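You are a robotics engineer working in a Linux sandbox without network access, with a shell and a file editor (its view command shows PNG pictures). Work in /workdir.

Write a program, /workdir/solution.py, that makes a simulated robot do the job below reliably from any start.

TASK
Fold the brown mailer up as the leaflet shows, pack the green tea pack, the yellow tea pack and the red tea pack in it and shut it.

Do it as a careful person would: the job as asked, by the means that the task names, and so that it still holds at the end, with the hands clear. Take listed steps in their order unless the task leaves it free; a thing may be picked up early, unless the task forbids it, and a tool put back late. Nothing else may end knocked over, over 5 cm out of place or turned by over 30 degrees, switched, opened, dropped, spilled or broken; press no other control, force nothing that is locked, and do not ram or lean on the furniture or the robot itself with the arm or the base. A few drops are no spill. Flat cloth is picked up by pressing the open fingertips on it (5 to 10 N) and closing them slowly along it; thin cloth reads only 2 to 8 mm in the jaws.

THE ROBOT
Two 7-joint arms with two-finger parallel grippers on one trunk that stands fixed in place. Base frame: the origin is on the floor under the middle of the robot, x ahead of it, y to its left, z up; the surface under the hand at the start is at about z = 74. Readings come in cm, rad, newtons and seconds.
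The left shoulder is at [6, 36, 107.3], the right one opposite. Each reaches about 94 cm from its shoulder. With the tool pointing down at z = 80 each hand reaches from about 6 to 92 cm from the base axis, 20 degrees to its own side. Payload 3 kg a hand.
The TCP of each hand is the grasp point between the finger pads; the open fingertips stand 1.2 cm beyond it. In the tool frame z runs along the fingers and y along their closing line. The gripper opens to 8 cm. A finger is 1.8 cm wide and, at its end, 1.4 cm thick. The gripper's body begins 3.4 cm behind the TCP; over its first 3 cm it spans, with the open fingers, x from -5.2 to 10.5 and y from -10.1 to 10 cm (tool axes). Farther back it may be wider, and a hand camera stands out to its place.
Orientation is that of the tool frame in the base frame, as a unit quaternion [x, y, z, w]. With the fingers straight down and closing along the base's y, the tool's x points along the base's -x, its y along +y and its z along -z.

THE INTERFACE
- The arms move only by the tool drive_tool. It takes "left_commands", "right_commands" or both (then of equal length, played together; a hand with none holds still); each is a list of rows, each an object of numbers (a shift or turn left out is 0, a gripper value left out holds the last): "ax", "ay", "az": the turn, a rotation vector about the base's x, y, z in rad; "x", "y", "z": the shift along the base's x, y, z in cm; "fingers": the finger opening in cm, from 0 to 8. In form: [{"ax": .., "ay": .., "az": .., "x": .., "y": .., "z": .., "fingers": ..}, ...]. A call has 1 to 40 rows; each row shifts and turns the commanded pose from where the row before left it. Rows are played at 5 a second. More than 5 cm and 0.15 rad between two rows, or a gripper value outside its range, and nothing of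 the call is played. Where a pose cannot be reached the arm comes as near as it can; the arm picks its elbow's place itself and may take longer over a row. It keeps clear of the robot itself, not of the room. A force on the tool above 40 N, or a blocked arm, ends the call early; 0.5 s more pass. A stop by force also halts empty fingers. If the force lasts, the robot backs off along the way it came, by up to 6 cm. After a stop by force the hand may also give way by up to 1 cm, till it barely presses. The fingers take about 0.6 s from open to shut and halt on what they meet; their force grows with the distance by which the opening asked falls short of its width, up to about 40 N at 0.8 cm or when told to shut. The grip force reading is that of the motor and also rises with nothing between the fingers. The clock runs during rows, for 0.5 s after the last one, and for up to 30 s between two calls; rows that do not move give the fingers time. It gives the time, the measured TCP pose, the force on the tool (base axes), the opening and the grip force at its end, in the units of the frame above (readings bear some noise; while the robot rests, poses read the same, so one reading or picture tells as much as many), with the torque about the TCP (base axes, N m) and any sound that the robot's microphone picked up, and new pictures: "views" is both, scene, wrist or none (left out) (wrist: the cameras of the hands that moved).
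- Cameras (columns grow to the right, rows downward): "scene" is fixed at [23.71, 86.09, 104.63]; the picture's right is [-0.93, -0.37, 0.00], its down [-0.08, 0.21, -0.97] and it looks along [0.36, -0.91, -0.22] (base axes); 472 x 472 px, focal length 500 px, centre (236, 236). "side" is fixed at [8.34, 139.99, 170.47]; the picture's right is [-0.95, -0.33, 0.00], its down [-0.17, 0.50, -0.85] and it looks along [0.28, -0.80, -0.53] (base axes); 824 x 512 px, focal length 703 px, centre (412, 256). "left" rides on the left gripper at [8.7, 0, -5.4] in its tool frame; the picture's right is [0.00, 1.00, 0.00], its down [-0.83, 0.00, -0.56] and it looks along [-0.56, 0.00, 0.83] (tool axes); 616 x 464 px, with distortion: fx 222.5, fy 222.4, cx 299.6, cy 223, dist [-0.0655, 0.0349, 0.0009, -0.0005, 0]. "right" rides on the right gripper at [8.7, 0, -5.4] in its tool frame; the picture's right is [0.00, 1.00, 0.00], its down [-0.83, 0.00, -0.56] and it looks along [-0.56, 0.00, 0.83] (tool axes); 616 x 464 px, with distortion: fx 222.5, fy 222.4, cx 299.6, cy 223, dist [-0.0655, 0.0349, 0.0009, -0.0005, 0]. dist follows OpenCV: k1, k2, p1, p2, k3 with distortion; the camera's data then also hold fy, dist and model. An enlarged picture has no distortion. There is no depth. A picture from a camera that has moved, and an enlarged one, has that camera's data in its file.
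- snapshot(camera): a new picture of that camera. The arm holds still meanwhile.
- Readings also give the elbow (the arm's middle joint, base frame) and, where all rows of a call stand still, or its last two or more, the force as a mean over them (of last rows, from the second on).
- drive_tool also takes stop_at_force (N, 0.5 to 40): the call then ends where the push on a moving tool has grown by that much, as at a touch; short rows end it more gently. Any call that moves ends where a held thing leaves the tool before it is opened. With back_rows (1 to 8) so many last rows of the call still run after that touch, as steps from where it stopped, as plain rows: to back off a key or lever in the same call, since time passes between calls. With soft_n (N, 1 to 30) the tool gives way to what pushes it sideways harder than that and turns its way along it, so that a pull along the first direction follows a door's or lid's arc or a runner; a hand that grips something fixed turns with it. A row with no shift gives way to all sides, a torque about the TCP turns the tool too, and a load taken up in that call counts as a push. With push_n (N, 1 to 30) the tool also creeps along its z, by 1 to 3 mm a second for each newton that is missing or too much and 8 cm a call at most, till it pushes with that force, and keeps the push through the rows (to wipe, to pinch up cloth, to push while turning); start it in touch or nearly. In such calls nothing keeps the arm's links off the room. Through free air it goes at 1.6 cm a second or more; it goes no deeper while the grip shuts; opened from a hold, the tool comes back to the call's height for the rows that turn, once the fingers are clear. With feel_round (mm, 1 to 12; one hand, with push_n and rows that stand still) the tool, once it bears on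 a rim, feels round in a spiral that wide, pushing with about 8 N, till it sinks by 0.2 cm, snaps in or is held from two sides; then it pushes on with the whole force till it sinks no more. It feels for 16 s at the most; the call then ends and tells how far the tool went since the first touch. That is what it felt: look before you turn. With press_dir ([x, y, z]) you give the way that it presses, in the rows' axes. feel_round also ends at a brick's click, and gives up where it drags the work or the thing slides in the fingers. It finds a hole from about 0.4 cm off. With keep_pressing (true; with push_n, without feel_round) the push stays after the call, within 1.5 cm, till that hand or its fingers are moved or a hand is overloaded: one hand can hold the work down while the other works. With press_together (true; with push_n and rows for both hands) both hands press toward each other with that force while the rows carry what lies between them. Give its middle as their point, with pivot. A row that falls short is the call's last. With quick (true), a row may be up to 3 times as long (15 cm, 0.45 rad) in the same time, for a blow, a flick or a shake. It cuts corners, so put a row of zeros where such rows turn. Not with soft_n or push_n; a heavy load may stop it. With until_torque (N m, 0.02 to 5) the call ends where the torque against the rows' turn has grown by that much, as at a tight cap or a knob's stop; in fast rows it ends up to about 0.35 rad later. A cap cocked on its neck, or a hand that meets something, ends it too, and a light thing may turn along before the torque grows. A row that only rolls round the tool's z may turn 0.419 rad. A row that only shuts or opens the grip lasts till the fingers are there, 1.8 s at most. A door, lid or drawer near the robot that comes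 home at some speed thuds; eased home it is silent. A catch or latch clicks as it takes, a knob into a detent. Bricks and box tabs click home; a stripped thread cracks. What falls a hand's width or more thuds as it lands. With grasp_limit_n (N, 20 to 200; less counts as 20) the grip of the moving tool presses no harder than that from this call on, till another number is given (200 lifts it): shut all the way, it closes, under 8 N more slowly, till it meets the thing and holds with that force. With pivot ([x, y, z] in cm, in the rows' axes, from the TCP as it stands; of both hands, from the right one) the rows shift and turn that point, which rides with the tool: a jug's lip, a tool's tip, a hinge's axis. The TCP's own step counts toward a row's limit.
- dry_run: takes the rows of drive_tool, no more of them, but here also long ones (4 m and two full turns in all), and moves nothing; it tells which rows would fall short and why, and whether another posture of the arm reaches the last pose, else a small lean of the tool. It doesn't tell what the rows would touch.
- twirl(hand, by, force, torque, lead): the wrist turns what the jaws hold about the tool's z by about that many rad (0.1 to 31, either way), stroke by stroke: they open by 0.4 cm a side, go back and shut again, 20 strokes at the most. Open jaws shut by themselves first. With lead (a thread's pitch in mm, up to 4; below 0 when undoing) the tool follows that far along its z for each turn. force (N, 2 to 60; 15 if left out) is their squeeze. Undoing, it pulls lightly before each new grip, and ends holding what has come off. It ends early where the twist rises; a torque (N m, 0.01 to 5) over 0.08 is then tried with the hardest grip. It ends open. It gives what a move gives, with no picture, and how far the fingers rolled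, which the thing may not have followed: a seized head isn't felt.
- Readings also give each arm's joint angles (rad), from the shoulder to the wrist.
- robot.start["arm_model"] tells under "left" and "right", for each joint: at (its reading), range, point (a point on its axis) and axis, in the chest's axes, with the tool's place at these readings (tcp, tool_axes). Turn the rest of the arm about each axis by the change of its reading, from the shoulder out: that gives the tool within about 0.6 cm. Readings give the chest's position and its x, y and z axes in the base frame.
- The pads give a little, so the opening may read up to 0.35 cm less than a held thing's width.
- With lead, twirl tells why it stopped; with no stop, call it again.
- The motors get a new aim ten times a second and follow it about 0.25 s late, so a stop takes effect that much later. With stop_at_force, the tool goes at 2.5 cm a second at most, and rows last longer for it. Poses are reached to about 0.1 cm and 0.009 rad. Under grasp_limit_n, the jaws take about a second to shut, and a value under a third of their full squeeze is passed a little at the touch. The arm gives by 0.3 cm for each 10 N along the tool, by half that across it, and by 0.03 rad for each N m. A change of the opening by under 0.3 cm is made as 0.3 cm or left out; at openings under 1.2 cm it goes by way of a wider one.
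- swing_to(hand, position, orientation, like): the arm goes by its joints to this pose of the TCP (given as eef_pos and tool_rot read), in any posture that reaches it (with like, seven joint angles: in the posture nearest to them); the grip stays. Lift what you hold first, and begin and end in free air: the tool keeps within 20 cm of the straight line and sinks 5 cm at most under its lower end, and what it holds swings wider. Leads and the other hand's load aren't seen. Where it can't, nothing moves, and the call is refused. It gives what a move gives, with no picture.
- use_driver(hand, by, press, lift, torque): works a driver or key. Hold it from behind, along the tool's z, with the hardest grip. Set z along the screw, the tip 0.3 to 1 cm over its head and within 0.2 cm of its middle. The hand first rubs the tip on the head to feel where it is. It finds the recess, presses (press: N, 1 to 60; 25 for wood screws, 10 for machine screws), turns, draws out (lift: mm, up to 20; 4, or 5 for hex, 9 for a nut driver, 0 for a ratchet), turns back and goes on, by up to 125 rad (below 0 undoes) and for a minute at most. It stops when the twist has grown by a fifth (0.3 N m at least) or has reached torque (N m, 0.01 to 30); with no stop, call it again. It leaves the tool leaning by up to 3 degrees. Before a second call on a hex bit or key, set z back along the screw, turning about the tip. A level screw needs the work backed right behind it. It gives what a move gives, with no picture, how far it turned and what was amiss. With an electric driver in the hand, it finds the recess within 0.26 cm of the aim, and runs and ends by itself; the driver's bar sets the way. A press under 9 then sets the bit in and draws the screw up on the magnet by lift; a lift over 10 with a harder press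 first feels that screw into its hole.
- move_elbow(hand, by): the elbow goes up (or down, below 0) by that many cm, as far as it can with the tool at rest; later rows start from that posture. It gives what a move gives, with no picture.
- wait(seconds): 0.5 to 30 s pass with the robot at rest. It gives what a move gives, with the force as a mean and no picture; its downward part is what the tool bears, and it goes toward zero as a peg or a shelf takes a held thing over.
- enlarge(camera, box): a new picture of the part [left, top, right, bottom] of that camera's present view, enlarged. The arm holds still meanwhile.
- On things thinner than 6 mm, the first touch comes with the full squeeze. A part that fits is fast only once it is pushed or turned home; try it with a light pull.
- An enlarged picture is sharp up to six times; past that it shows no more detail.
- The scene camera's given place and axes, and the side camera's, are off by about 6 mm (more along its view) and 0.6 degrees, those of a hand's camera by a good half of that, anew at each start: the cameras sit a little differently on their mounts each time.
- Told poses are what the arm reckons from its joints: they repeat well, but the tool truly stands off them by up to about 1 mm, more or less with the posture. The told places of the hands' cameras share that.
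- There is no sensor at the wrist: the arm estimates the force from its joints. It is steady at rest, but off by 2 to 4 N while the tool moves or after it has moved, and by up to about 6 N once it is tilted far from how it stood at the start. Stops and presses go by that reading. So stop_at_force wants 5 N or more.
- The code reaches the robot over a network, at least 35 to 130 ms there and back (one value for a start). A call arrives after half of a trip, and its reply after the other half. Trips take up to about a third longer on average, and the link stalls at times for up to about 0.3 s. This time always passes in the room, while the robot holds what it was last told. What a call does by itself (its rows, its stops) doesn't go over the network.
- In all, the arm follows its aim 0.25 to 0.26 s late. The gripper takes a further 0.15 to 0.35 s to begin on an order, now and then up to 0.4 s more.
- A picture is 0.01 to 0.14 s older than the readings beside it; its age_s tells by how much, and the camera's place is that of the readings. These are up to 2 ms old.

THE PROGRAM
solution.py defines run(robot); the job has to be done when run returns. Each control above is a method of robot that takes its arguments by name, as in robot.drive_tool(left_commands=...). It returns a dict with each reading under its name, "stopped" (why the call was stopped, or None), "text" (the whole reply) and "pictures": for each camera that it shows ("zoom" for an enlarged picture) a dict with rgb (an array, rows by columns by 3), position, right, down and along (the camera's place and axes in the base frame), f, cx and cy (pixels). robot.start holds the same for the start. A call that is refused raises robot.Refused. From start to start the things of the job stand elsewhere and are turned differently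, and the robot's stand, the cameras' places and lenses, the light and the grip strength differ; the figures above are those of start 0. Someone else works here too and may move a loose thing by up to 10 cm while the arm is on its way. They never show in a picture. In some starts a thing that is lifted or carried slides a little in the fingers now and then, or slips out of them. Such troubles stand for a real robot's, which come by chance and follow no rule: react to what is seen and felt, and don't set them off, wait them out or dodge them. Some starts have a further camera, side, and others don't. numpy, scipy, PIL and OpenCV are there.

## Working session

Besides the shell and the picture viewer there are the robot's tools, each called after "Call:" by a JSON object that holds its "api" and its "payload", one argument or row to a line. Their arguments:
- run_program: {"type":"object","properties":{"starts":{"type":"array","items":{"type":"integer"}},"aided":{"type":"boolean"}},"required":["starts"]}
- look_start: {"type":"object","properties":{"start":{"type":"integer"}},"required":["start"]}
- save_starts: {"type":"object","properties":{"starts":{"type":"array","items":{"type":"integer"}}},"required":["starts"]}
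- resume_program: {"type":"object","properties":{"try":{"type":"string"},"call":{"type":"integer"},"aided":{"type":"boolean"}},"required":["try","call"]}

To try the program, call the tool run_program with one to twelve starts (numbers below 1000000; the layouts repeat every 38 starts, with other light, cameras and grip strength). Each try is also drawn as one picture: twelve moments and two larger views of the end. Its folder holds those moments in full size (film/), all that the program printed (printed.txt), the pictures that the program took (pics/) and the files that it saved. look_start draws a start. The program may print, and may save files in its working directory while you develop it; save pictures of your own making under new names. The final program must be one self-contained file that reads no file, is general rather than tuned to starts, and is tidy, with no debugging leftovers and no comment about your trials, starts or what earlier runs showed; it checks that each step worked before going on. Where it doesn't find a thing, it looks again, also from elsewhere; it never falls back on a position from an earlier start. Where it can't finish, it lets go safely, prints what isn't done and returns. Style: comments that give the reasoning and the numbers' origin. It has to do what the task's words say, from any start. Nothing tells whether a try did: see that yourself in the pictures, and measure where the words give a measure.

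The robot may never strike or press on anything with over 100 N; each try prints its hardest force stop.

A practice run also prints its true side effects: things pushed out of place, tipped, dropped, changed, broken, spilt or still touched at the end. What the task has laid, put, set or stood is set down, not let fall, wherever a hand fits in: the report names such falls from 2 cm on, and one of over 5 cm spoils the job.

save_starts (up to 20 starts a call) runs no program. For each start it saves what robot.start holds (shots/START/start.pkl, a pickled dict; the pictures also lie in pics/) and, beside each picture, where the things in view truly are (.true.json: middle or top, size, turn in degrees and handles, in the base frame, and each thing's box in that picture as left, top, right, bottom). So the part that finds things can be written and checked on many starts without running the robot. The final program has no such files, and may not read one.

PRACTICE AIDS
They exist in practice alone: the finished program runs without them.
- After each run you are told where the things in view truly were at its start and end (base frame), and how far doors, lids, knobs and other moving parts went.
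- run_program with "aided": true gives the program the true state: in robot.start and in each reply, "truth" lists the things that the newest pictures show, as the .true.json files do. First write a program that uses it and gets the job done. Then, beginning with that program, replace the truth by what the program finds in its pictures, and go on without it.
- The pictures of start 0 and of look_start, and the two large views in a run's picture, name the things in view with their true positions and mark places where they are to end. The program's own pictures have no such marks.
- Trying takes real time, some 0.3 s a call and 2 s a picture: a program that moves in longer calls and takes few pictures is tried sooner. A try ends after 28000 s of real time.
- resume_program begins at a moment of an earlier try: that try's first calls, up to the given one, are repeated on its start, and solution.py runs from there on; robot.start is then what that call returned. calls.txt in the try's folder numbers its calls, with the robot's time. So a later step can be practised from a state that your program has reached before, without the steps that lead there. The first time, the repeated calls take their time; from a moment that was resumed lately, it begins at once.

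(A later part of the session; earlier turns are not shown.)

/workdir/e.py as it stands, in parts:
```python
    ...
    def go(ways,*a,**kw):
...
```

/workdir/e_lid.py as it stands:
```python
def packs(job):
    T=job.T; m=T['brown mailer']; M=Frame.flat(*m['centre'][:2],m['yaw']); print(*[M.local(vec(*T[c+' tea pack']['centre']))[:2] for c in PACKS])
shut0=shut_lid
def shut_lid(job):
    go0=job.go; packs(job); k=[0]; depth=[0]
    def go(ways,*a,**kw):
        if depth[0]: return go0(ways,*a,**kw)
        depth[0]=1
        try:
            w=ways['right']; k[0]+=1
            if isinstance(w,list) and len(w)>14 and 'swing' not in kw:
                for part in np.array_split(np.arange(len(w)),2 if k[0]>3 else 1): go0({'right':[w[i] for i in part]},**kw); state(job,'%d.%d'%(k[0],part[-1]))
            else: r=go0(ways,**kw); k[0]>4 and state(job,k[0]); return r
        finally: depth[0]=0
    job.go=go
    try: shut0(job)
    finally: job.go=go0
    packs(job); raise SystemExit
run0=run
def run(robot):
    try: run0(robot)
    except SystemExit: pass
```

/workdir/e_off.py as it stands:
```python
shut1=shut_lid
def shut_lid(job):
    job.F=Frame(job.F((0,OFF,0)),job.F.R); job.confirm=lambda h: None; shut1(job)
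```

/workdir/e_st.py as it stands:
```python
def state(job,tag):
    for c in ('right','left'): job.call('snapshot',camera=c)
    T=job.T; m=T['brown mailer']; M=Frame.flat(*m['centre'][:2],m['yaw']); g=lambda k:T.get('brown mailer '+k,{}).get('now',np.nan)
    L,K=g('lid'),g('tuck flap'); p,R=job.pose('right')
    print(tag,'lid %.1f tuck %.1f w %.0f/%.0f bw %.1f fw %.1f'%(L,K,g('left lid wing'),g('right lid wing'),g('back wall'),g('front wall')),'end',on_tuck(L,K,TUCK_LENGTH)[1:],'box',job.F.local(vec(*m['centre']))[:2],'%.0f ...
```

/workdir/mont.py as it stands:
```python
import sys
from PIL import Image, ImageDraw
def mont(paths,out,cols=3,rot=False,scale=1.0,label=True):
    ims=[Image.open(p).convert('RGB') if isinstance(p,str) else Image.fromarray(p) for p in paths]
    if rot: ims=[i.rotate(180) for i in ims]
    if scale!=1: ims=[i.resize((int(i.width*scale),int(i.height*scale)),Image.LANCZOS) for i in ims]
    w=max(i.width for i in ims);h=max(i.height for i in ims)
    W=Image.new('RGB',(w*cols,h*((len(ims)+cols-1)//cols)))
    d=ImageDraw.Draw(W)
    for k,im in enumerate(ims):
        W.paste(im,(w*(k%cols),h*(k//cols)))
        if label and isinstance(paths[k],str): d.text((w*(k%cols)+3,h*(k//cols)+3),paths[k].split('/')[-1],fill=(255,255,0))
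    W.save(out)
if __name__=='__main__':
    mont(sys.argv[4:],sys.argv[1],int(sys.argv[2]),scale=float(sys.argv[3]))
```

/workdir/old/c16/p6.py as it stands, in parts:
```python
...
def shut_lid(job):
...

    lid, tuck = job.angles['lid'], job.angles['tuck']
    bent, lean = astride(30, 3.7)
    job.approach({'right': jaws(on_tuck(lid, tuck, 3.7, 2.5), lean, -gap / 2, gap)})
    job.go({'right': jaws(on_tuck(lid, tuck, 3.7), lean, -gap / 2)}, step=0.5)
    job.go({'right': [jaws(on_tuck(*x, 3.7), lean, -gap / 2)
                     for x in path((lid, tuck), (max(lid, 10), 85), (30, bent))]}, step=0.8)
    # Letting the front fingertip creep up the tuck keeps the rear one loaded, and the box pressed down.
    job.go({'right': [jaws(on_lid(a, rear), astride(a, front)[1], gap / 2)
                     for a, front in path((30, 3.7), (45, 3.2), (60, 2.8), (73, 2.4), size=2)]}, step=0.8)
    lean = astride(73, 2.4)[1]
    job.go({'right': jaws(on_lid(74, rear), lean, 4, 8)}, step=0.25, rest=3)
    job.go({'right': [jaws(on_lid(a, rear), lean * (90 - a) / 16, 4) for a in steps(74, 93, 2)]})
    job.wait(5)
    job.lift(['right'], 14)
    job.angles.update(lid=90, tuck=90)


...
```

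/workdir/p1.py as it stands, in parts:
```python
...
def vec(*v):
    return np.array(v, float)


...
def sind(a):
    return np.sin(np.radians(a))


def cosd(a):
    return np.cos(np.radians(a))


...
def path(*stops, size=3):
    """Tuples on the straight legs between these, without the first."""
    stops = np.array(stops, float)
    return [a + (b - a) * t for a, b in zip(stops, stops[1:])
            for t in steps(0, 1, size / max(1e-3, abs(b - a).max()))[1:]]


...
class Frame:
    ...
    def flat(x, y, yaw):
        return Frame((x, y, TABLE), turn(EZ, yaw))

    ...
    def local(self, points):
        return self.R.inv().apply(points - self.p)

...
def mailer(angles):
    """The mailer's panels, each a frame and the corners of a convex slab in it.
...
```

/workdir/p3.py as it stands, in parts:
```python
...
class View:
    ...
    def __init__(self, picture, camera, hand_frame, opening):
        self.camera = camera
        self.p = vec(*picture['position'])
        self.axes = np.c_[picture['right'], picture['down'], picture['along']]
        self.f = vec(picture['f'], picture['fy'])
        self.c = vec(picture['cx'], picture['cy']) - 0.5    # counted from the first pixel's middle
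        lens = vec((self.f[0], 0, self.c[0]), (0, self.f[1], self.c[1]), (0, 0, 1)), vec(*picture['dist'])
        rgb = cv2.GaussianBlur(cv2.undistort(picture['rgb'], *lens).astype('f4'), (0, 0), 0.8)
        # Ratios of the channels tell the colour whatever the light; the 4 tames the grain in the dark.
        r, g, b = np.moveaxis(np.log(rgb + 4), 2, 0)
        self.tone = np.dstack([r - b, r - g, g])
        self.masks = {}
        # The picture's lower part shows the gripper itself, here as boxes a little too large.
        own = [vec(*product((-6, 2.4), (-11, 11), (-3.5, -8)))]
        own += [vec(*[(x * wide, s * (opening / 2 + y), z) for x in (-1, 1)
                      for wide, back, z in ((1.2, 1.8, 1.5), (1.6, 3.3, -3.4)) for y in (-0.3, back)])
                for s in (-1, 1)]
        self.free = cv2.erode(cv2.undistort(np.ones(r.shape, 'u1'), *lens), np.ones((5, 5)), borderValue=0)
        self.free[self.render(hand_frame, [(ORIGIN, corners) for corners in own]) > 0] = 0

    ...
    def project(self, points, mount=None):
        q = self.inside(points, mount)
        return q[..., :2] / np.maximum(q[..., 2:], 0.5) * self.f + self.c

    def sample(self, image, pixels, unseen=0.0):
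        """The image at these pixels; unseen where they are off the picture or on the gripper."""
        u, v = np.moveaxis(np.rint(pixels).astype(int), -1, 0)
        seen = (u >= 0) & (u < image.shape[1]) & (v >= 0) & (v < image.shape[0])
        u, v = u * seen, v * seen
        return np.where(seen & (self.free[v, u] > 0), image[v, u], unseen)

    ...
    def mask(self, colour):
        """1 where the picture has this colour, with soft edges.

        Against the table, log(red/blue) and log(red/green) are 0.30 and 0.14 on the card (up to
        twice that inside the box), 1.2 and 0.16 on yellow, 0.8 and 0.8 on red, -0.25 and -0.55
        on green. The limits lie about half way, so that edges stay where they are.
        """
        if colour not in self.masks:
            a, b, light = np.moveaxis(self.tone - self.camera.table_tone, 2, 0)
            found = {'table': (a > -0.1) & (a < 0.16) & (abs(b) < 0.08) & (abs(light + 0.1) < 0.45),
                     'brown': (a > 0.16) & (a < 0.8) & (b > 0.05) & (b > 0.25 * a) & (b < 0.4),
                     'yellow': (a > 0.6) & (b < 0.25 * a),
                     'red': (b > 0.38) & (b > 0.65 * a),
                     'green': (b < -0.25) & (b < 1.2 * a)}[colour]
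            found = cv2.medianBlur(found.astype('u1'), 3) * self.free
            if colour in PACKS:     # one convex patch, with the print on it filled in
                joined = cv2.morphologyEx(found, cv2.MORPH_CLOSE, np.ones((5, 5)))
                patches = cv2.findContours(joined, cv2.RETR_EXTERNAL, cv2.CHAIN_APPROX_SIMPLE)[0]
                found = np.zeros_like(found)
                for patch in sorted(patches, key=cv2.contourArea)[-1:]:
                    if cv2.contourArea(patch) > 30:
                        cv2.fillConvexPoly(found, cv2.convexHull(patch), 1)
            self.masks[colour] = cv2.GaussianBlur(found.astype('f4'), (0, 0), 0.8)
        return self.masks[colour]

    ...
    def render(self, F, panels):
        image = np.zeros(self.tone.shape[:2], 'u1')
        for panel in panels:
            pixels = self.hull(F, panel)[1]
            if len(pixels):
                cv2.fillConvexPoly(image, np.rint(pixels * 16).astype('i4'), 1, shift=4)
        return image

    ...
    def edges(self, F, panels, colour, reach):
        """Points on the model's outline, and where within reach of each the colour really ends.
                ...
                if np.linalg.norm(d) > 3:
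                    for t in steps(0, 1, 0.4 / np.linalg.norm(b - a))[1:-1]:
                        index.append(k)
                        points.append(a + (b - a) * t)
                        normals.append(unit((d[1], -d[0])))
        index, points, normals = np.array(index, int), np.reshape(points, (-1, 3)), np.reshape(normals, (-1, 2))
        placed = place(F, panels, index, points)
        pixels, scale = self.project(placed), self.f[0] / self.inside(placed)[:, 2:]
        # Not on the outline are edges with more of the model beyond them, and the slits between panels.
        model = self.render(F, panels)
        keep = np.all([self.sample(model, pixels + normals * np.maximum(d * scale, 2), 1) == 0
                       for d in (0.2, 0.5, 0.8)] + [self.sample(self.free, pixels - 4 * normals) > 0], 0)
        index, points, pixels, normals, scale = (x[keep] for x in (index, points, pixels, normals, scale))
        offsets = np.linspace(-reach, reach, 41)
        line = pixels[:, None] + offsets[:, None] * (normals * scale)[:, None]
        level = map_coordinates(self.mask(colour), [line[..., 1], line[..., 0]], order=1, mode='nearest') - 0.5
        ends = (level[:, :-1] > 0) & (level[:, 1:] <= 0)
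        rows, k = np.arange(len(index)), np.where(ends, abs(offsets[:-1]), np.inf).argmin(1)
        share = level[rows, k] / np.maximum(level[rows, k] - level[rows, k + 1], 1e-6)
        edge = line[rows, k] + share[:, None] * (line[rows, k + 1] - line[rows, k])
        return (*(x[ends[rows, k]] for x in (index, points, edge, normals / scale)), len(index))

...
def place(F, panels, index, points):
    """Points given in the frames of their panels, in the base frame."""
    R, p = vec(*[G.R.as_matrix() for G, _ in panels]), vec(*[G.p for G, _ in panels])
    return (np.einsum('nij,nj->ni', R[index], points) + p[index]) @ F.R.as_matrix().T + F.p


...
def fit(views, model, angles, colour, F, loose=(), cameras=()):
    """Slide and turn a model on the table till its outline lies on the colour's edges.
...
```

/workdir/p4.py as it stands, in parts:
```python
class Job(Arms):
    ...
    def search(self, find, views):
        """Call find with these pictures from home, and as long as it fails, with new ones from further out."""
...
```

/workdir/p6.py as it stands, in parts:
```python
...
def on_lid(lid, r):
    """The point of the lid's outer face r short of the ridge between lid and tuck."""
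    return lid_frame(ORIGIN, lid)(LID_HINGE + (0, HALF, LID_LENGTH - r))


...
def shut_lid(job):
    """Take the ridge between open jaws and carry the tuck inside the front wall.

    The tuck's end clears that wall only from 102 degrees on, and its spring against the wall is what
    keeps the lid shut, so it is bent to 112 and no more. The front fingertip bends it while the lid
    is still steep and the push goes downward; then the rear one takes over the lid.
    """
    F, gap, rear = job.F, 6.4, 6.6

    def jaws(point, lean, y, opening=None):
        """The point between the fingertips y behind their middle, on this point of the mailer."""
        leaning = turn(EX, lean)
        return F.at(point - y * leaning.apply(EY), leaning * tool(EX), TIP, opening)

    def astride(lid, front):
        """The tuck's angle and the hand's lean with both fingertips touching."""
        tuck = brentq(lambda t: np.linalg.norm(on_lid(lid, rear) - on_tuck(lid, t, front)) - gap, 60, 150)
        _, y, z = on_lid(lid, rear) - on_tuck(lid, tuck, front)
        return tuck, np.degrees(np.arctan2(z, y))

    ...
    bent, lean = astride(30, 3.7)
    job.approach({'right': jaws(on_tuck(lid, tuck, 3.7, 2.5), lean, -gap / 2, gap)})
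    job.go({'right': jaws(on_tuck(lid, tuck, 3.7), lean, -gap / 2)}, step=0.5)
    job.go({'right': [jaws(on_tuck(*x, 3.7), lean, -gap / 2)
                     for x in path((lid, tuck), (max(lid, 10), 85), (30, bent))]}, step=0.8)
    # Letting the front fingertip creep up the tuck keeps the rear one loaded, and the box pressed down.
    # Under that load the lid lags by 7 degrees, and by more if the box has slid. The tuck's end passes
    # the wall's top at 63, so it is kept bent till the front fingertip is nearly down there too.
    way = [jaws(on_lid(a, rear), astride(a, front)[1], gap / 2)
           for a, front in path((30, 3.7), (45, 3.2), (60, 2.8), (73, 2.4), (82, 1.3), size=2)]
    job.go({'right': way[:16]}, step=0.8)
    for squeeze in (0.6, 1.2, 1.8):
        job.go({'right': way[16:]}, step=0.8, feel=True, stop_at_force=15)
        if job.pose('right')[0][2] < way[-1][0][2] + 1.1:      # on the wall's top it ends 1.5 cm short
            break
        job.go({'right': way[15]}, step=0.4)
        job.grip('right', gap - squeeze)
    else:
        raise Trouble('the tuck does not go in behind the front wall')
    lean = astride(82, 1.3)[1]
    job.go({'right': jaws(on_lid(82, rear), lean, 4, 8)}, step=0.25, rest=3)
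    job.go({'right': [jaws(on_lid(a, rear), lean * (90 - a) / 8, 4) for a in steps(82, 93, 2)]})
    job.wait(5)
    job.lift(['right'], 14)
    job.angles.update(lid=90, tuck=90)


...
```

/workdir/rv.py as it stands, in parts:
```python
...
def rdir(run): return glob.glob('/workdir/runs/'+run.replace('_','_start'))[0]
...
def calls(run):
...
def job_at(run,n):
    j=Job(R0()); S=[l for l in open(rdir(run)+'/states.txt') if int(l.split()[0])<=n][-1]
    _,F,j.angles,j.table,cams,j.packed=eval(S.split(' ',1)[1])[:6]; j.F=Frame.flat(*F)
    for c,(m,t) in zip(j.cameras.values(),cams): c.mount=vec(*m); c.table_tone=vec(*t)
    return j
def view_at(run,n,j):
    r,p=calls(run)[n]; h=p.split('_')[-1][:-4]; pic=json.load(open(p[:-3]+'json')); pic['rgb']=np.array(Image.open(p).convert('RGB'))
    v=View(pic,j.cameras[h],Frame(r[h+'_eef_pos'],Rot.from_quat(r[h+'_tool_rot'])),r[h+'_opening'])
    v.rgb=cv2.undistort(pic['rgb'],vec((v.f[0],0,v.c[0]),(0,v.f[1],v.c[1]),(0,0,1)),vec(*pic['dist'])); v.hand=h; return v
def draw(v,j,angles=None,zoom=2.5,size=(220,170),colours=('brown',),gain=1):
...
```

Call:
{"api": "resume_program", "payload": {
  "try": "136_start1029",
  "call": 448,
  "aided": true
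}}

```text
start 1029: the program ran to its end; ended at 917 s after 35 calls; force stops 0; side effects: none; picture: runs/143_start1029/film.png
truly, at the start (base frame, cm): brown mailer middle [47.5, 0.8, 74.1], turned -92.0 degrees; green tea pack middle [53.7, 28.7, 75.5], turned -91.0 degrees; brown mailer inside top [47.9, 0.8, 74.3], turned -92.0 degrees; yellow tea pack middle [42.1, -27.5, 75.5], turned 102.0 degrees; red tea pack middle [55.7, -27.3, 75.5], turned -172.0 degrees; brown mailer left lid wing middle [65.5, 11.0, 74.1], turned to 0.0 degrees (shut 90.0, open 0.0); brown mailer left back ear middle [56.6, 12.6, 74.1], turned to 0.0 degrees (shut 90.0, open 0.0); leaflet middle [87.5, 6.8, 87.3], turned -92.0 degrees; brown mailer right inner wall middle [46.7, -18.3, 74.1], turned to 0.0 degrees (shut 90.0, open 0.0); brown mailer lid middle [64.9, 0.1, 74.1], turned to -0.0 degrees (shut 90.0, open 0.0); brown mailer right wall top middle [46.9, -15.2, 74.1], turned to 0.0 degrees (shut 90.0, open 0.0); brown mailer tuck flap middle [73.2, -0.2, 74.1], turned to -0.0 degrees (shut 90.0, open 0.0); brown mailer right back ear middle [55.7, -11.6, 74.1], turned to 0.0 degrees (shut 90.0, open 0.0); brown mailer back wall middle [56.3, 0.5, 74.1], turned to -0.0 degrees (shut 90.0, open 0.0); brown mailer right outer wall middle [47.0, -11.9, 74.1], turned to -0.0 degrees (shut 90.0, open 0.0); brown mailer left wall top middle [48.1, 16.8, 74.1], turned to 0.0 degrees (shut 90.0, open 0.0)
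truly, at the end (base frame, cm): brown mailer middle [50.4, -1.3, 74.1], turned -105.0 degrees; green tea pack middle [51.6, 4.5, 75.8], turned -106.0 degrees; brown mailer inside top [50.8, -1.4, 74.3], turned -105.0 degrees; yellow tea pack middle [50.7, 0.4, 75.8], turned 75.0 degrees; red tea pack middle [48.8, -5.4, 75.8], turned 74.0 degrees; brown mailer tuck flap middle [44.6, 0.2, 86.0], turned to 49.7 degrees (shut 90.0, open 0.0); brown mailer lid middle [51.5, -1.6, 83.3], turned to 53.0 degrees (shut 90.0, open 0.0); brown mailer right lid wing middle [47.9, -9.5, 81.6], turned to 94.2 degrees (shut 90.0, open 0.0); brown mailer left lid wing middle [52.5, 6.9, 81.6], turned to 94.6 degrees (shut 90.0, open 0.0); brown mailer front wall middle [44.8, 0.2, 77.0], turned to 90.8 degrees (shut 90.0, open 0.0); brown mailer right wall top middle [47.9, -10.5, 80.0], turned to 89.5 degrees (shut 90.0, open 0.0); brown mailer left wall top middle [53.0, 7.8, 80.0], turned to 88.8 degrees (shut 90.0, open 0.0); brown mailer back wall middle [56.1, -2.9, 77.1], turned to 91.3 degrees (shut 90.0, open 0.0); brown mailer right inner wall middle [48.0, -10.2, 77.1], turned to 89.8 degrees (shut 90.0, open 0.0); brown mailer left inner wall middle [52.8, 7.5, 77.1], turned to 90.5 degrees (shut 90.0, open 0.0); brown mailer right outer wall middle [47.8, -10.8, 77.1], turned to 89.5 degrees (shut 90.0, open 0.0)
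truly, parts that move: brown mailer left lid wing turns from 90 (shut) to 0 (open) degrees: 0 at the start, 0 to 94.6 on the way, 94.6 at the end; brown mailer left back ear turns from 90 (shut) to 0 (open) degrees: 0 at the start, 0 to 0 on the way, 0 at the end; brown mailer right inner wall turns from 90 (shut) to 0 (open) degrees: 0 at the start, 0 to 89.8 on the way, 89.8 at the end; brown mailer lid turns from 90 (shut) to 0 (open) degrees: -0 at the start, -0 to 86.1 on the way, 53 at the end; brown mailer right wall top turns from 90 (shut) to 0 (open) degrees: 0 at the start, 0 to 89.6 on the way, 89.5 at the end; brown mailer tuck flap turns from 90 (shut) to 0 (open) degrees: -0 at the start, -0 to 101.3 on the way, 49.7 at the end; brown mailer right back ear turns from 90 (shut) to 0 (open) degrees: 0 at the start, 0 to 0 on the way, 0 at the end; brown mailer back wall turns from 90 (shut) to 0 (open) degrees: -0 at the start, -0 to 91.3 on the way, 91.3 at the end
[-5.82 -0.32] [-1.75 -0.05] [ 4.32 -0.29]
5.10 lid 8.8 tuck 83.3 w 95/94 bw 91.0 fw 90.1 end [-1.   17.21] box [-0.15  0.7 ] 0 [ 2.91 15.75] [2. 0. 1.]
5.20 lid 31.1 tuck 101.3 w 95/94 bw 91.3 fw 90.1 end [-3.91 12.37] box [-0.13  0.6 ] 0 [ 0.63 12.03] [ 1. -0. 10.]
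6.7 lid 45.1 tuck 99.5 w 95/94 bw 91.3 fw 90.1 end [-5.3  9.9] box [-0.13  0.6 ] 0 [-0.59 10.62] [0. 1. 7.]
6.15 lid 59.0 tuck 96.8 w 95/94 bw 91.3 fw 90.1 end [-6.15  7.19] box [-0.13  0.6 ] 0 [-1.52  8.97] [-2.  1.  5.]
7 lid 79.4 tuck 77.5 w 95/94 bw 91.3 fw 90.6 end [-7.5   3.36] box [-0.06  0.73] 0 [-2.3   6.74] [-1. -1.  5.]
8 lid 80.2 tuck 57.4 w 95/94 bw 91.3 fw 90.6 end [-8.95  4.18] box [-0.01  0.53] 0 [-3.01  6.57] [-1.  2.  3.]
9 lid 86.0 tuck 49.9 w 95/94 bw 91.3 fw 90.6 end [-9.2   3.14] box [-0.1   0.51] 0 [-3.13  6.44] [ 3. -2. 10.]
10 lid 53.0 tuck 49.7 w 95/94 bw 91.3 fw 90.8 end [-8.29 11.84] box [-0.08  0.41] 0 [-3.12 12.83] [-1. -1. -0.]
[-5.91 -0.34] [-1.72 -0.15] [ 4.37 -0.48]
```

```bash
cd /workdir && python - <<'E'
s=open('p6.py').read()
old=s[s.index("    way = [jaws(on_lid(a, rear), astride(a, front)[1], gap / 2)"):s.index("    lean = astride(82, 1.3)[1]")]
new='''    job.go({'right': [jaws(on_lid(a, rear), astride(a, front)[1], gap / 2)
                     for a, front in path((30, 3.7), (45, 3.2), (60, 2.8), (73, 2.4), (82, 1.3), size=2)]}, step=0.8)
'''
s=s.replace(old,new).replace("F, gap, rear = job.F, 6.4, 6.6","F, gap, rear = job.F, 6.35, 6.6").replace("so it is bent to 112 and no more","so it is bent to 113 and no more")
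open('p6.py','w').write(s)
E
(cat e_st.py e_lid.py e_off.py; echo OFF=0.15) > e.py; ./mk res 136_start1035 479 e.py
```

```text
(no output)
```

Call:
{"api": "resume_program", "payload": {
  "try": "136_start1035",
  "call": 479,
  "aided": true
}}

```text
start 1035: the program ran to its end; ended at 985 s after 32 calls; force stops 0; side effects: none; picture: runs/144_start1035/film.png
truly, at the start (base frame, cm): brown mailer middle [64.7, 7.1, 74.1], turned 121.0 degrees; green tea pack middle [68.8, 31.9, 75.5], turned 54.0 degrees; brown mailer inside top [64.4, 6.9, 74.3], turned 121.0 degrees; yellow tea pack middle [52.2, -28.6, 75.5], turned 71.0 degrees; red tea pack middle [69.4, -22.2, 75.5], turned -167.0 degrees; brown mailer right inner wall middle [54.8, 23.5, 74.1], turned to 0.0 degrees (shut 90.0, open 0.0); brown mailer right wall top middle [56.5, 20.8, 74.1], turned to 0.0 degrees (shut 90.0, open 0.0); brown mailer right front ear middle [65.9, 21.9, 74.1], turned to -0.0 degrees (shut 90.0, open 0.0); brown mailer left lid wing middle [55.2, -11.2, 74.1], turned to 0.0 degrees (shut 90.0, open 0.0); brown mailer right outer wall middle [58.1, 18.0, 74.1], turned to -0.0 degrees (shut 90.0, open 0.0); brown mailer tuck flap middle [42.7, -6.2, 74.1], turned to -0.0 degrees (shut 90.0, open 0.0); brown mailer left back ear middle [63.5, -7.8, 74.1], turned to 0.0 degrees (shut 90.0, open 0.0); brown mailer lid middle [49.8, -1.9, 74.1], turned to -0.0 degrees (shut 90.0, open 0.0); brown mailer right back ear middle [51.0, 13.0, 74.1], turned to 0.0 degrees (shut 90.0, open 0.0); brown mailer front wall middle [72.2, 11.6, 74.1], turned to 0.0 degrees (shut 90.0, open 0.0); brown mailer back wall middle [57.1, 2.5, 74.1], turned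 to -0.0 degrees (shut 90.0, open 0.0)
truly, at the end (base frame, cm): brown mailer middle [53.8, -1.0, 74.1], turned -106.0 degrees; green tea pack middle [55.3, 4.7, 75.8], turned 75.0 degrees; yellow tea pack middle [54.9, 0.5, 75.8], turned 74.0 degrees; red tea pack middle [53.0, -5.2, 75.8], turned 74.0 degrees; brown mailer lid middle [53.8, -1.0, 79.9], turned to 89.1 degrees (shut 90.0, open 0.0); brown mailer tuck flap middle [48.3, 0.5, 77.3], turned to 90.5 degrees (shut 90.0, open 0.0); brown mailer front wall middle [48.0, 0.6, 77.0], turned to 89.3 degrees (shut 90.0, open 0.0); brown mailer right wall top middle [51.2, -10.2, 80.0], turned to 89.8 degrees (shut 90.0, open 0.0); brown mailer left wall top middle [56.3, 8.2, 80.0], turned to 88.7 degrees (shut 90.0, open 0.0); brown mailer right lid wing middle [51.4, -9.2, 77.8], turned to 93.4 degrees (shut 90.0, open 0.0); brown mailer back wall middle [59.4, -2.6, 77.1], turned to 91.1 degrees (shut 90.0, open 0.0); brown mailer left lid wing middle [56.0, 7.3, 77.8], turned to 91.7 degrees (shut 90.0, open 0.0); brown mailer right inner wall middle [51.3, -9.8, 77.1], turned to 89.5 degrees (shut 90.0, open 0.0); brown mailer left inner wall middle [56.2, 7.8, 77.1], turned to 90.6 degrees (shut 90.0, open 0.0); brown mailer right outer wall middle [51.1, -10.5, 77.1], turned to 89.5 degrees (shut 90.0, open 0.0); brown mailer left outer wall middle [56.4, 8.5, 77.1], turned to 89.5 degrees (shut 90.0, open 0.0)
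truly, parts that move: brown mailer right inner wall turns from 90 (shut) to 0 (open) degrees: 0 at the start, 0 to 89.5 on the way, 89.5 at the end; brown mailer right wall top turns from 90 (shut) to 0 (open) degrees: 0 at the start, 0 to 89.9 on the way, 89.8 at the end; brown mailer right front ear turns from 90 (shut) to 0 (open) degrees: -0 at the start, -0 to 89.5 on the way, 89.5 at the end; brown mailer left lid wing turns from 90 (shut) to 0 (open) degrees: 0 at the start, 0 to 91.7 on the way, 91.7 at the end; brown mailer right outer wall turns from 90 (shut) to 0 (open) degrees: -0 at the start, -0 to 89.5 on the way, 89.5 at the end; brown mailer tuck flap turns from 90 (shut) to 0 (open) degrees: -0 at the start, -0 to 120 on the way, 90.5 at the end; brown mailer left back ear turns from 90 (shut) to 0 (open) degrees: 0 at the start, 0 to 0 on the way, 0 at the end; brown mailer lid turns from 90 (shut) to 0 (open) degrees: -0 at the start, -0 to 89.1 on the way, 89.1 at the end
[-5.89 -0.03] [-1.73  0.67] [4.17 0.29]
5.10 lid 8.0 tuck 85.6 w 92/93 bw 90.7 fw 90.1 end [-0.84 17.09] box [-0.09 -0.35] 1 [ 3.16 15.76] [ 0. -1.  2.]
5.20 lid 20.2 tuck 119.4 w 92/93 bw 91.3 fw 90.1 end [-1.5  12.84] box [-0.07 -0.44] 1 [ 0.82 11.68] [-1. -1.  5.]
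6.13 lid 43.7 tuck 120.0 w 92/93 bw 91.3 fw 90.1 end [-3.59  9.3 ] box [-0.04 -0.54] -0 [-1.01  9.5 ] [ 1. -0.  8.]
6.27 lid 68.3 tuck 118.8 w 92/93 bw 90.4 fw 90.1 end [-4.23  5.03] box [-0.16 -0.47] -0 [-1.94  7.23] [ 3. -4. 13.]
7 lid 76.1 tuck 100.4 w 92/93 bw 91.3 fw 89.6 end [-5.66  3.55] box [-0.14 -0.57] -0 [-2.73  6.59] [-1.  1.  2.]
8 lid 88.8 tuck 90.8 w 92/93 bw 91.1 fw 89.3 end [-5.71  1.02] box [-0.14 -0.57] -0 [-2.92  6.18] [ 1. -3.  5.]
9 lid 89.1 tuck 90.5 w 92/93 bw 91.1 fw 89.3 end [-5.71  0.96] box [-0.14 -0.57] -0 [-2.92 12.77] [-0. -2.  2.]
[-5.89 -0.13] [-1.75  0.64] [4.26 0.39]
```

```bash
cd /workdir; cat rv.py; grep -E 'confirm 0\.[0-8]|>> let_go|locate q0\.[0-7]' runs/136_start1035/notes.txt | cut -c1-110 | head -40; cat runs/135_start1035/printed.txt; cat runs/136_start1035/printed.txt | head; ls runs/136_start1035/pics | head -5
```

```text
"""offline views of a run: from rv import *; j=job_at('069_26',n); v=view_at('069_26',n,j)"""
import re,glob,json,pickle,sys
from PIL import Image
exec(''.join(open('/workdir/p%d.py'%i).read() for i in range(1,7)))
from mont import mont
np.set_printoptions(precision=2,suppress=True,legacy='1.25')
def rdir(run): return glob.glob('/workdir/runs/'+run.replace('_','_start'))[0]
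_L={}
def calls(run):
    if run not in _L:
        out={}; last=None; pics=sorted((p for p in glob.glob(rdir(run)+'/pics/*.png') if '/000_' not in p),key=lambda p:int(p.split('/')[-1].split('_')[0])); k=0
        B=open(rdir(run)+'/log.txt').read().split('#### ')[1:]; ns=sum(b.split()[1]=='snapshot' for b in B); pics=pics[-ns:]
        for b in B:
            n=int(b.split()[0])
            if 'eef_pos' in b: last={m[1]:eval(m[2]) for m in re.finditer(r'^((?:left|right)_[\w ]+): (.*)$',b,re.M)}
            out[n]=[last,None]
            if b.split()[1]=='snapshot': out[n][1]=pics[k]; k+=1
        _L[run]=out
    return _L[run]
class R0:
    Refused=KeyError
    def __init__(s): s.start=pickle.load(open('/workdir/shots/0/start.pkl','rb'))
def job_at(run,n):
    j=Job(R0()); S=[l for l in open(rdir(run)+'/states.txt') if int(l.split()[0])<=n][-1]
    _,F,j.angles,j.table,cams,j.packed=eval(S.split(' ',1)[1])[:6]; j.F=Frame.flat(*F)
    for c,(m,t) in zip(j.cameras.values(),cams): c.mount=vec(*m); c.table_tone=vec(*t)
    return j
def view_at(run,n,j):
    r,p=calls(run)[n]; h=p.split('_')[-1][:-4]; pic=json.load(open(p[:-3]+'json')); pic['rgb']=np.array(Image.open(p).convert('RGB'))
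    v=View(pic,j.cameras[h],Frame(r[h+'_eef_pos'],Rot.from_quat(r[h+'_tool_rot'])),r[h+'_opening'])
    v.rgb=cv2.undistort(pic['rgb'],vec((v.f[0],0,v.c[0]),(0,v.f[1],v.c[1]),(0,0,1)),vec(*pic['dist'])); v.hand=h; return v
def draw(v,j,angles=None,zoom=2.5,size=(220,170),colours=('brown',),gain=1):
    c=v.project(j.F((0,3,6))); x0,y0=int(np.clip(c[0]-size[0]/2,0,616-size[0])),int(np.clip(c[1]-size[1]/2,0,464-size[1]))
    crop=lambda a:cv2.resize(a[y0:y0+size[1],x0:x0+size[0]],None,fx=zoom,fy=zoom,interpolation=cv2.INTER_LINEAR)
    im=np.clip(crop(v.rgb).astype('f4')*gain,0,255).astype('u1')
    for k in colours: cv2.drawContours(im,cv2.findContours((crop(v.mask(k))>.5).astype('u1'),cv2.RETR_LIST,1)[0],-1,(255,255,255))
    for panel in mailer(angles or j.angles):
        px=v.hull(j.F,panel)[1]
        if len(px): cv2.polylines(im,[np.rint((px-(x0,y0)+.5)*zoom).astype('i4')],True,(0,255,255))
    return im
74 confirm 0.88
77 confirm 0.82
112 locate q0.79 [51.01  0.04] -104.6 off [-0.03 -0.13] -0.4 RFE=90
137 locate q0.77 [51.23  0.14] -104.3 off [-0.03 -0.14] 0.3 RBE=91 RFE=89
137 locate q0.77 [51.23  0.14] -104.3 off [-0.03 -0.14] 0.3 RBE=91 RFE=89
142 confirm 0.82
145 confirm 0.81
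162 locate q0.77 [51.22 -0.1 ] -104.6 off [ 0.03 -0.11] -0.4 LBE=91 RBE=91 RFE=89
162 locate q0.77 [51.22 -0.1 ] -104.6 off [ 0.03 -0.11] -0.4 LBE=91 RBE=91 RFE=89
167 confirm 0.86
169 confirm 0.72
286 confirm 0.87
349 >> let_go
425 confirm 0.77
427 confirm 0.85
503 locate q0.74 [53.37 -1.27] -104.6 off [-0.18 -0.02] -0.4 lid=39 LFE=90 LLW=92 LWT=89 L=38 RBE=90 RFE=90 RI
522 locate q0.75 [54.67 -1.52] -104.4 off [-0.13 -0.  ] -0.6 lid=55 LFE=90 LLW=91 LWT=89 L=53 RBE=90 RFE=90 RI
527 confirm 0.89
541 locate q0.76 [55.4 -1.9] -104.3 off [-0.09 -0.03] -0.7 lid=55 LFE=90 LLW=89 LWT=89 L=53 RBE=90 RFE=90 RIW=
546 confirm 0.80
565 confirm 0.80
578 >> let_go
582 >> let_go
586 >> let_go
590 >> let_go
594 >> let_go
598 >> let_go
602 >> let_go
Trying again, as something in the mailer is in the way of the red pack.
Trying again, as the mailer is not where it was.
Trying again, as the mailer is not where it was.
Trying again, as the mailer is not where it was.
The mailer is folded, packed and shut.
Trying again, as the pack has slipped out of the fingers.
Trying again, as the lid does not go shut.
Trying again, as the lid does not go shut.
Trying again, as the lid does not go shut.
Trying again, as the lid does not go shut.
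Trying again, as the lid does not go shut.
Trying again, as the lid does not go shut.
STOP 602 shutting the lid the lid does not go shut
000_left.json
000_left.png
000_right.json
000_right.png
000_scene.json
```

```bash
cd /workdir && cat > t.py <<'E'
from rv import *
run='136_1035'; ims=[]
for n in (77,145,169,425,427,546):
    j=job_at(run,n); v=view_at(run,n,j)
    e=v.edges(j.F,mailer(j.angles),'brown',.7); print(n,v.hand,len(e[0]),e[-1],v.camera.table_tone, np.percentile(v.rgb[v.free>0],(50,90,99.9),axis=0).tolist())
    ims.append(draw(v,j,zoom=1,size=(616,400)))
Image.fromarray(np.vstack([np.hstack(ims[i:i+2]) for i in (0,2,4)])).save('m1.png')
E
python t.py
```

```text
77 left 33 33 [0.21 0.06 4.73] [[70.0, 65.0, 55.0], [97.0, 92.0, 79.0], [118.0, 109.0, 93.0]]
145 left 39 39 [0.21 0.06 4.73] [[84.0, 68.0, 50.0], [110.0, 104.0, 89.0], [121.0, 114.0, 98.0]]
169 right 212 296 [0.   0.   5.55] [[183.0, 181.0, 147.0], [255.0, 255.0, 255.0], [255.0, 255.0, 255.0]]
425 right 229 297 [0.   0.   5.55] [[233.0, 241.0, 220.0], [255.0, 255.0, 255.0], [255.0, 255.0, 255.0]]
427 right 239 281 [0.   0.   5.55] [[238.0, 245.0, 225.0], [255.0, 255.0, 255.0], [255.0, 255.0, 255.0]]
546 right 119 148 [0.   0.   5.55] [[194.0, 170.0, 128.0], [254.0, 255.0, 253.0], [255.0, 255.0, 255.0]]
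```

View /workdir/m1.png

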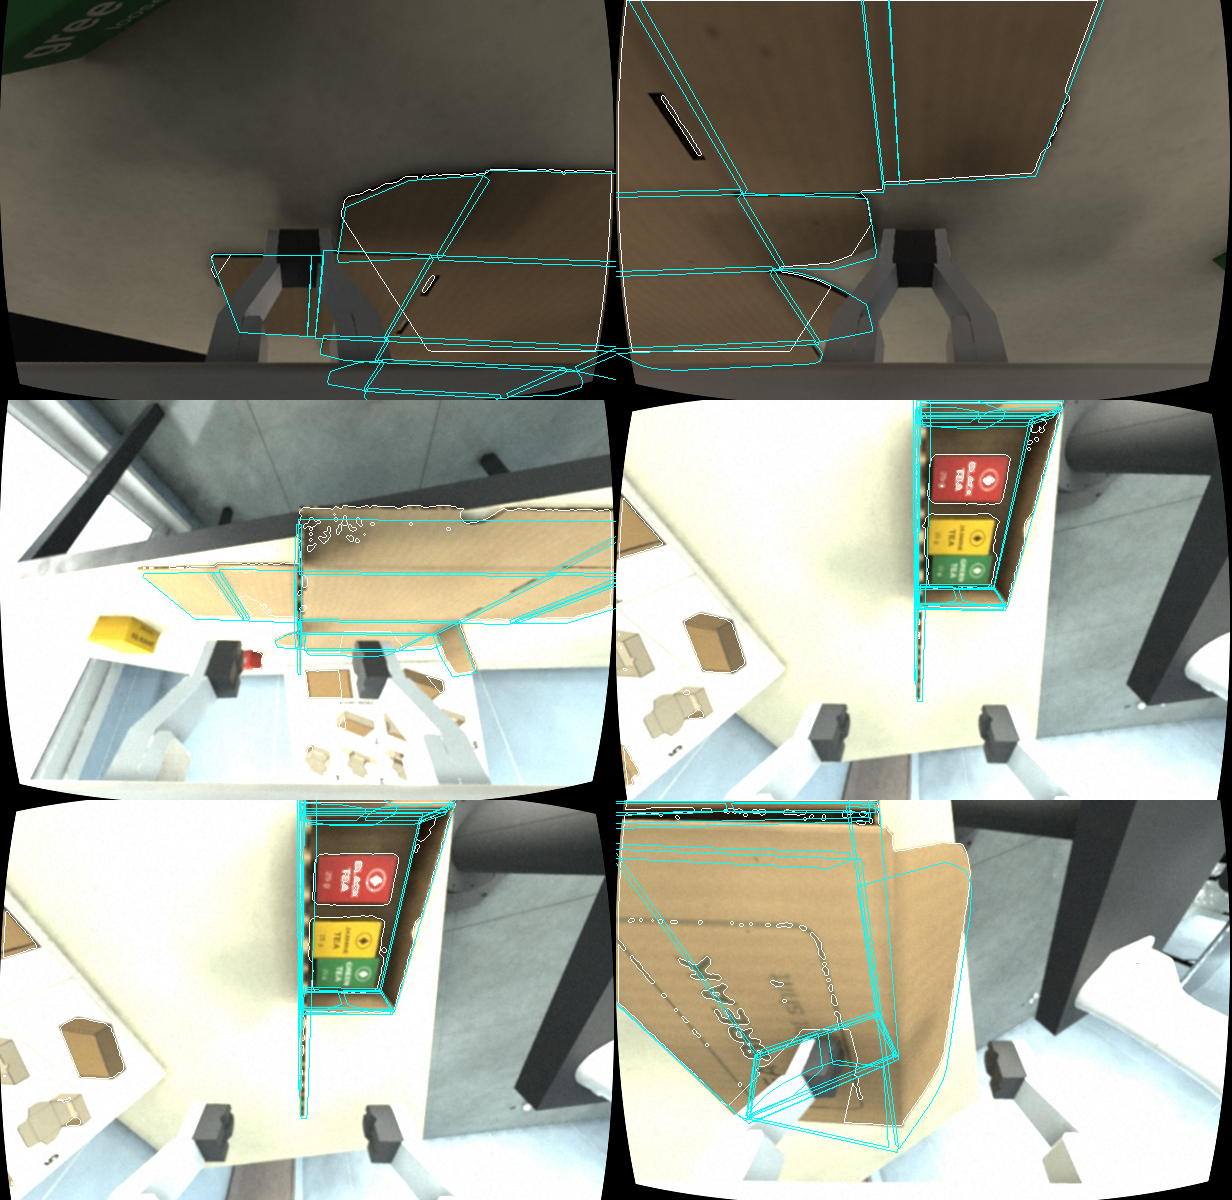

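```bash
cd /workdir && python - <<'E'
s=open('p3.py').read()
s=s.replace("""        self.tone = np.dstack([r - b, r - g, g])
""","""        self.tone = np.dstack([r - b, r - g, g])
        self.clipped = rgb[..., 0] > 248    # overexposed card runs out of red first, and looks yellowish
""")
s=s.replace("""'brown': (a > 0.16) & (a < 0.8) & (b > 0.05) & (b > 0.25 * a) & (b < 0.4),""","""'brown': (a > 0.16) & (a < 0.8) & ((b > 0.05) & (b > 0.25 * a) | self.clipped) & (b < 0.4),""")
open('p3.py','w').write(s)
E
cat > t.py <<'E'
from rv import *
for run in sys.argv[1:]:
    L=[l.split() for l in open(rdir(run)+'/notes.txt') if ' confirm ' in l]; C=calls(run); out=[]
    for l in L:
        n=int(l[0])
        if n>500: continue
        j=job_at(run,n); vs=[view_at(run,n,j)]
        if C[n-1][1] and view_at(run,n-1,j).hand!=vs[0].hand: vs.append(view_at(run,n-1,j))
        def sc(d):
            E=[v.edges(Frame(j.F.p+d,j.F.R),mailer(j.angles),'brown',.7) for v in vs]; return sum(len(e[0]) for e in E)/max(1,sum(e[-1] for e in E))
        sh=[[sc(r*vec(cosd(a),sind(a),0)) for a in range(0,360,45)] for r in (1.5,3)]
        out.append('%d:%s>%.2f(%.2f,%.2f)'%(n,l[2][1:],sc(0),max(sh[0]),max(sh[1])))
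    print(run,*out)
E
python t.py 136_1035 136_1029
```

```text
136_1035 74:.88>0.88(0.61,0.34) 77:.82>0.82(0.61,0.53) 99:.92>0.92(0.59,0.36) 101:.90>0.90(0.60,0.41) 117:.96>0.97(0.66,0.29) 120:.99>0.99(0.88,0.39) 142:.82>0.88(0.75,0.30) 145:.81>0.81(0.83,0.32) 167:.86>0.86(0.90,0.51) 169:.72>0.88(0.88,0.50) 286:.87>0.89(0.59,0.30) 316:.00>1.00(0.54,0.41) 379:.00>1.00(0.54,0.37) 399:.00>1.00(0.85,0.28) 401:.00>1.00(0.85,0.26) 425:.77>0.77(0.62,0.37) 427:.85>0.85(0.72,0.36) 451:.91>0.90(0.79,0.58) 453:.90>0.89(0.80,0.60) 471:.98>0.98(0.56,0.41) 473:.98>0.98(0.46,0.26) 487:.98>0.95(0.76,0.60) 489:.98>0.91(0.78,0.58)
136_1029 71:.00>1.00(0.49,0.37) 74:.00>1.00(0.59,0.36) 95:.98>0.98(0.59,0.47) 97:.98>0.98(0.57,0.44) 113:.00>1.00(0.54,0.29) 116:.00>1.00(0.73,0.40) 138:.99>0.99(0.67,0.28) 141:.98>0.98(0.66,0.33) 163:.91>0.91(0.75,0.43) 165:.86>0.86(0.70,0.39) 282:.00>1.00(0.46,0.33) 311:.00>1.00(0.55,0.40) 348:.00>1.00(0.53,0.43) 368:.00>1.00(0.65,0.29) 370:.99>0.99(0.66,0.28) 394:.84>0.84(0.48,0.08) 396:.89>0.89(0.59,0.06) 420:.94>0.94(0.57,0.07) 422:.95>0.95(0.58,0.13) 440:.98>0.98(0.57,0.34) 442:.91>0.91(0.55,0.26) 456:.00>1.00(0.77,0.47) 458:.99>0.99(0.73,0.46)
```

```bash
cd /workdir && cp p3.py /tmp/p3_before.py && python - <<'E'
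s=open('p3.py').read()
old=s[s.index("        # Not on the outline are edges"):s.index("        index, points, pixels, normals, scale = (x[keep]")]
new='''        # Not on the outline are edges with more of the model beyond them, and the slits between panels.
        # Card that is seen edge-on is left out too, as glare swallows it.
        model = self.render(F, panels)
        keep = np.all([self.sample(model, pixels + normals * np.sign(d) * np.maximum(abs(d) * scale, 2), 1) == (d < 0)
                       for d in (-0.5, 0.2, 0.5, 0.8)] + [self.sample(self.free, pixels - 4 * normals) > 0], 0)
'''
open('p3.py','w').write(s.replace(old,new))
E
python t.py 136_1035 136_1029; cat > t2.py <<'E'
from rv import *
for run in sys.argv[1:]:
    out=[]
    for l in open(rdir(run)+'/notes.txt'):
        if ' locate ' not in l: continue
        n=int(l.split()[0]); C=calls(run)
        if n<40 or n>500 or (out and out[-1].startswith('%d:'%n)): continue
        ns=[k for k in range(n,n-4,-1) if C[k][1]][:2]
        m=re.search(r'\[\s*(\S+)\s+(\S+)\s*\] (\S+) off \[\s*(\S+)\s+(\S+)\s*\] (\S+)',l); x,y,yaw,ox,oy,oa=map(float,m.groups())
        true=Frame.flat(x,y,yaw)((ox,oy,0)); j=job_at(run,n+1); vs=[view_at(run,k,j) for k in ns]
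        F,a,q=fit(vs,mailer,j.angles,'brown',Frame(j.F.p+(.3,.3,0),j.F.R),['lid'] if 'lid=' in l else [])
        out.append('%d:%s>%.2f d%.2f,%.2f'%(n,l.split()[2][2:],q,*(F.local(true)[:2]-(ox,oy))))
    print(run,*out)
E
python t2.py 136_1035 136_1029
```

```text
136_1035 74:.88>0.88(0.61,0.34) 77:.82>0.82(0.61,0.53) 99:.92>0.92(0.59,0.36) 101:.90>0.90(0.60,0.41) 117:.96>0.97(0.66,0.29) 120:.99>0.99(0.88,0.39) 142:.82>0.88(0.75,0.30) 145:.81>0.81(0.83,0.32) 167:.86>0.91(0.95,0.51) 169:.72>0.95(0.93,0.53) 286:.87>0.89(0.59,0.30) 316:.00>1.00(0.54,0.41) 379:.00>1.00(0.54,0.37) 399:.00>1.00(0.85,0.28) 401:.00>1.00(0.85,0.26) 425:.77>0.79(0.62,0.37) 427:.85>0.88(0.73,0.36) 451:.91>0.93(0.79,0.58) 453:.90>0.93(0.81,0.61) 471:.98>0.98(0.56,0.41) 473:.98>0.98(0.46,0.26) 487:.98>0.96(0.76,0.60) 489:.98>0.91(0.78,0.58)
136_1029 71:.00>1.00(0.49,0.37) 74:.00>1.00(0.59,0.36) 95:.98>0.98(0.59,0.47) 97:.98>0.98(0.57,0.44) 113:.00>1.00(0.54,0.29) 116:.00>1.00(0.73,0.40) 138:.99>0.99(0.67,0.28) 141:.98>0.98(0.66,0.33) 163:.91>0.97(0.79,0.44) 165:.86>0.95(0.75,0.39) 282:.00>1.00(0.46,0.33) 311:.00>1.00(0.55,0.40) 348:.00>1.00(0.53,0.43) 368:.00>1.00(0.67,0.29) 370:.99>1.00(0.67,0.28) 394:.84>0.90(0.51,0.08) 396:.89>0.94(0.59,0.06) 420:.94>1.00(0.61,0.07) 422:.95>1.00(0.61,0.12) 440:.98>0.98(0.57,0.34) 442:.91>0.91(0.55,0.26) 456:.00>1.00(0.77,0.47) 458:.99>0.99(0.73,0.46)
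136_1035 51:.88>0.88 d-0.01,-0.01 69:.86>0.86 d-0.01,-0.01 95:.84>0.83 d-0.00,-0.01 112:.79>0.82 d0.00,0.01 137:.77>0.90 d0.01,0.06 162:.77>0.88 d0.01,0.04 274:.85>0.83 d-0.01,-0.00 299:.86>0.84 d-0.02,0.00 329:.84>0.83 d-0.01,0.00 358:.84>0.83 d-0.01,-0.00 392:.83>0.83 d-0.00,0.00 396:.84>0.84 d-0.00,0.01 422:.86>0.89 d-0.03,0.02 448:.89>0.90 d0.00,0.01 468:.82>0.88 d-0.01,0.00 484:.89>0.90 d-0.00,0.00
136_1029 48:.93>0.93 d0.00,0.00 66:.93>0.93 d0.00,0.00 91:.93>0.93 d0.00,-0.00 108:.95>0.95 d0.00,0.00 133:.94>0.94 d0.00,0.00 158:.96>0.96 d-0.00,0.00 270:.89>0.89 d0.01,-0.00 294:.90>0.90 d-0.00,-0.00 324:.89>0.89 d0.00,0.00 361:.89>0.89 d0.01,-0.00 365:.89>0.89 d-0.00,-0.00 391:.90>0.92 d-0.01,-0.00 417:.91>0.91 d0.00,0.01 437:.82>0.84 d-0.00,-0.00 453:.86>0.88 d0.00,-0.01 472:.92>0.92 d-0.00,0.00
```

```bash
cd /workdir && cat > t3.py <<'E'
from rv import *
ims=[]
for n in (425,145,77):
    run='136_1035'; j=job_at(run,n)
    v=view_at(run,n if n==425 else n-1,j)
    P=mailer(j.angles); e=v.edges(j.F,P,'brown',.7); im=v.rgb.copy(); m=v.mask('brown')>.5
    im[m]=(im[m]*.6+(0,0,100)).astype('u1')
    v.masks['all']=cv2.GaussianBlur(v.render(j.F,P).astype('f4'),(0,0),.8); a=v.edges(j.F,P,'all',.7)
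    for p in a[2]: cv2.circle(im,tuple(np.rint(p).astype(int).tolist()),2,(255,0,0),-1)
    for p in v.project(place(j.F,P,e[0],e[1])): cv2.circle(im,tuple(np.rint(p).astype(int).tolist()),2,(0,255,0),-1)
    ims.append(cv2.resize(im[:200,250:500],None,fx=2.3,fy=2.3)[:460] if n==425 else im[:460])
Image.fromarray(np.hstack(ims)).save('m1.png')
E
python t3.py
```

```text
(no output)
```

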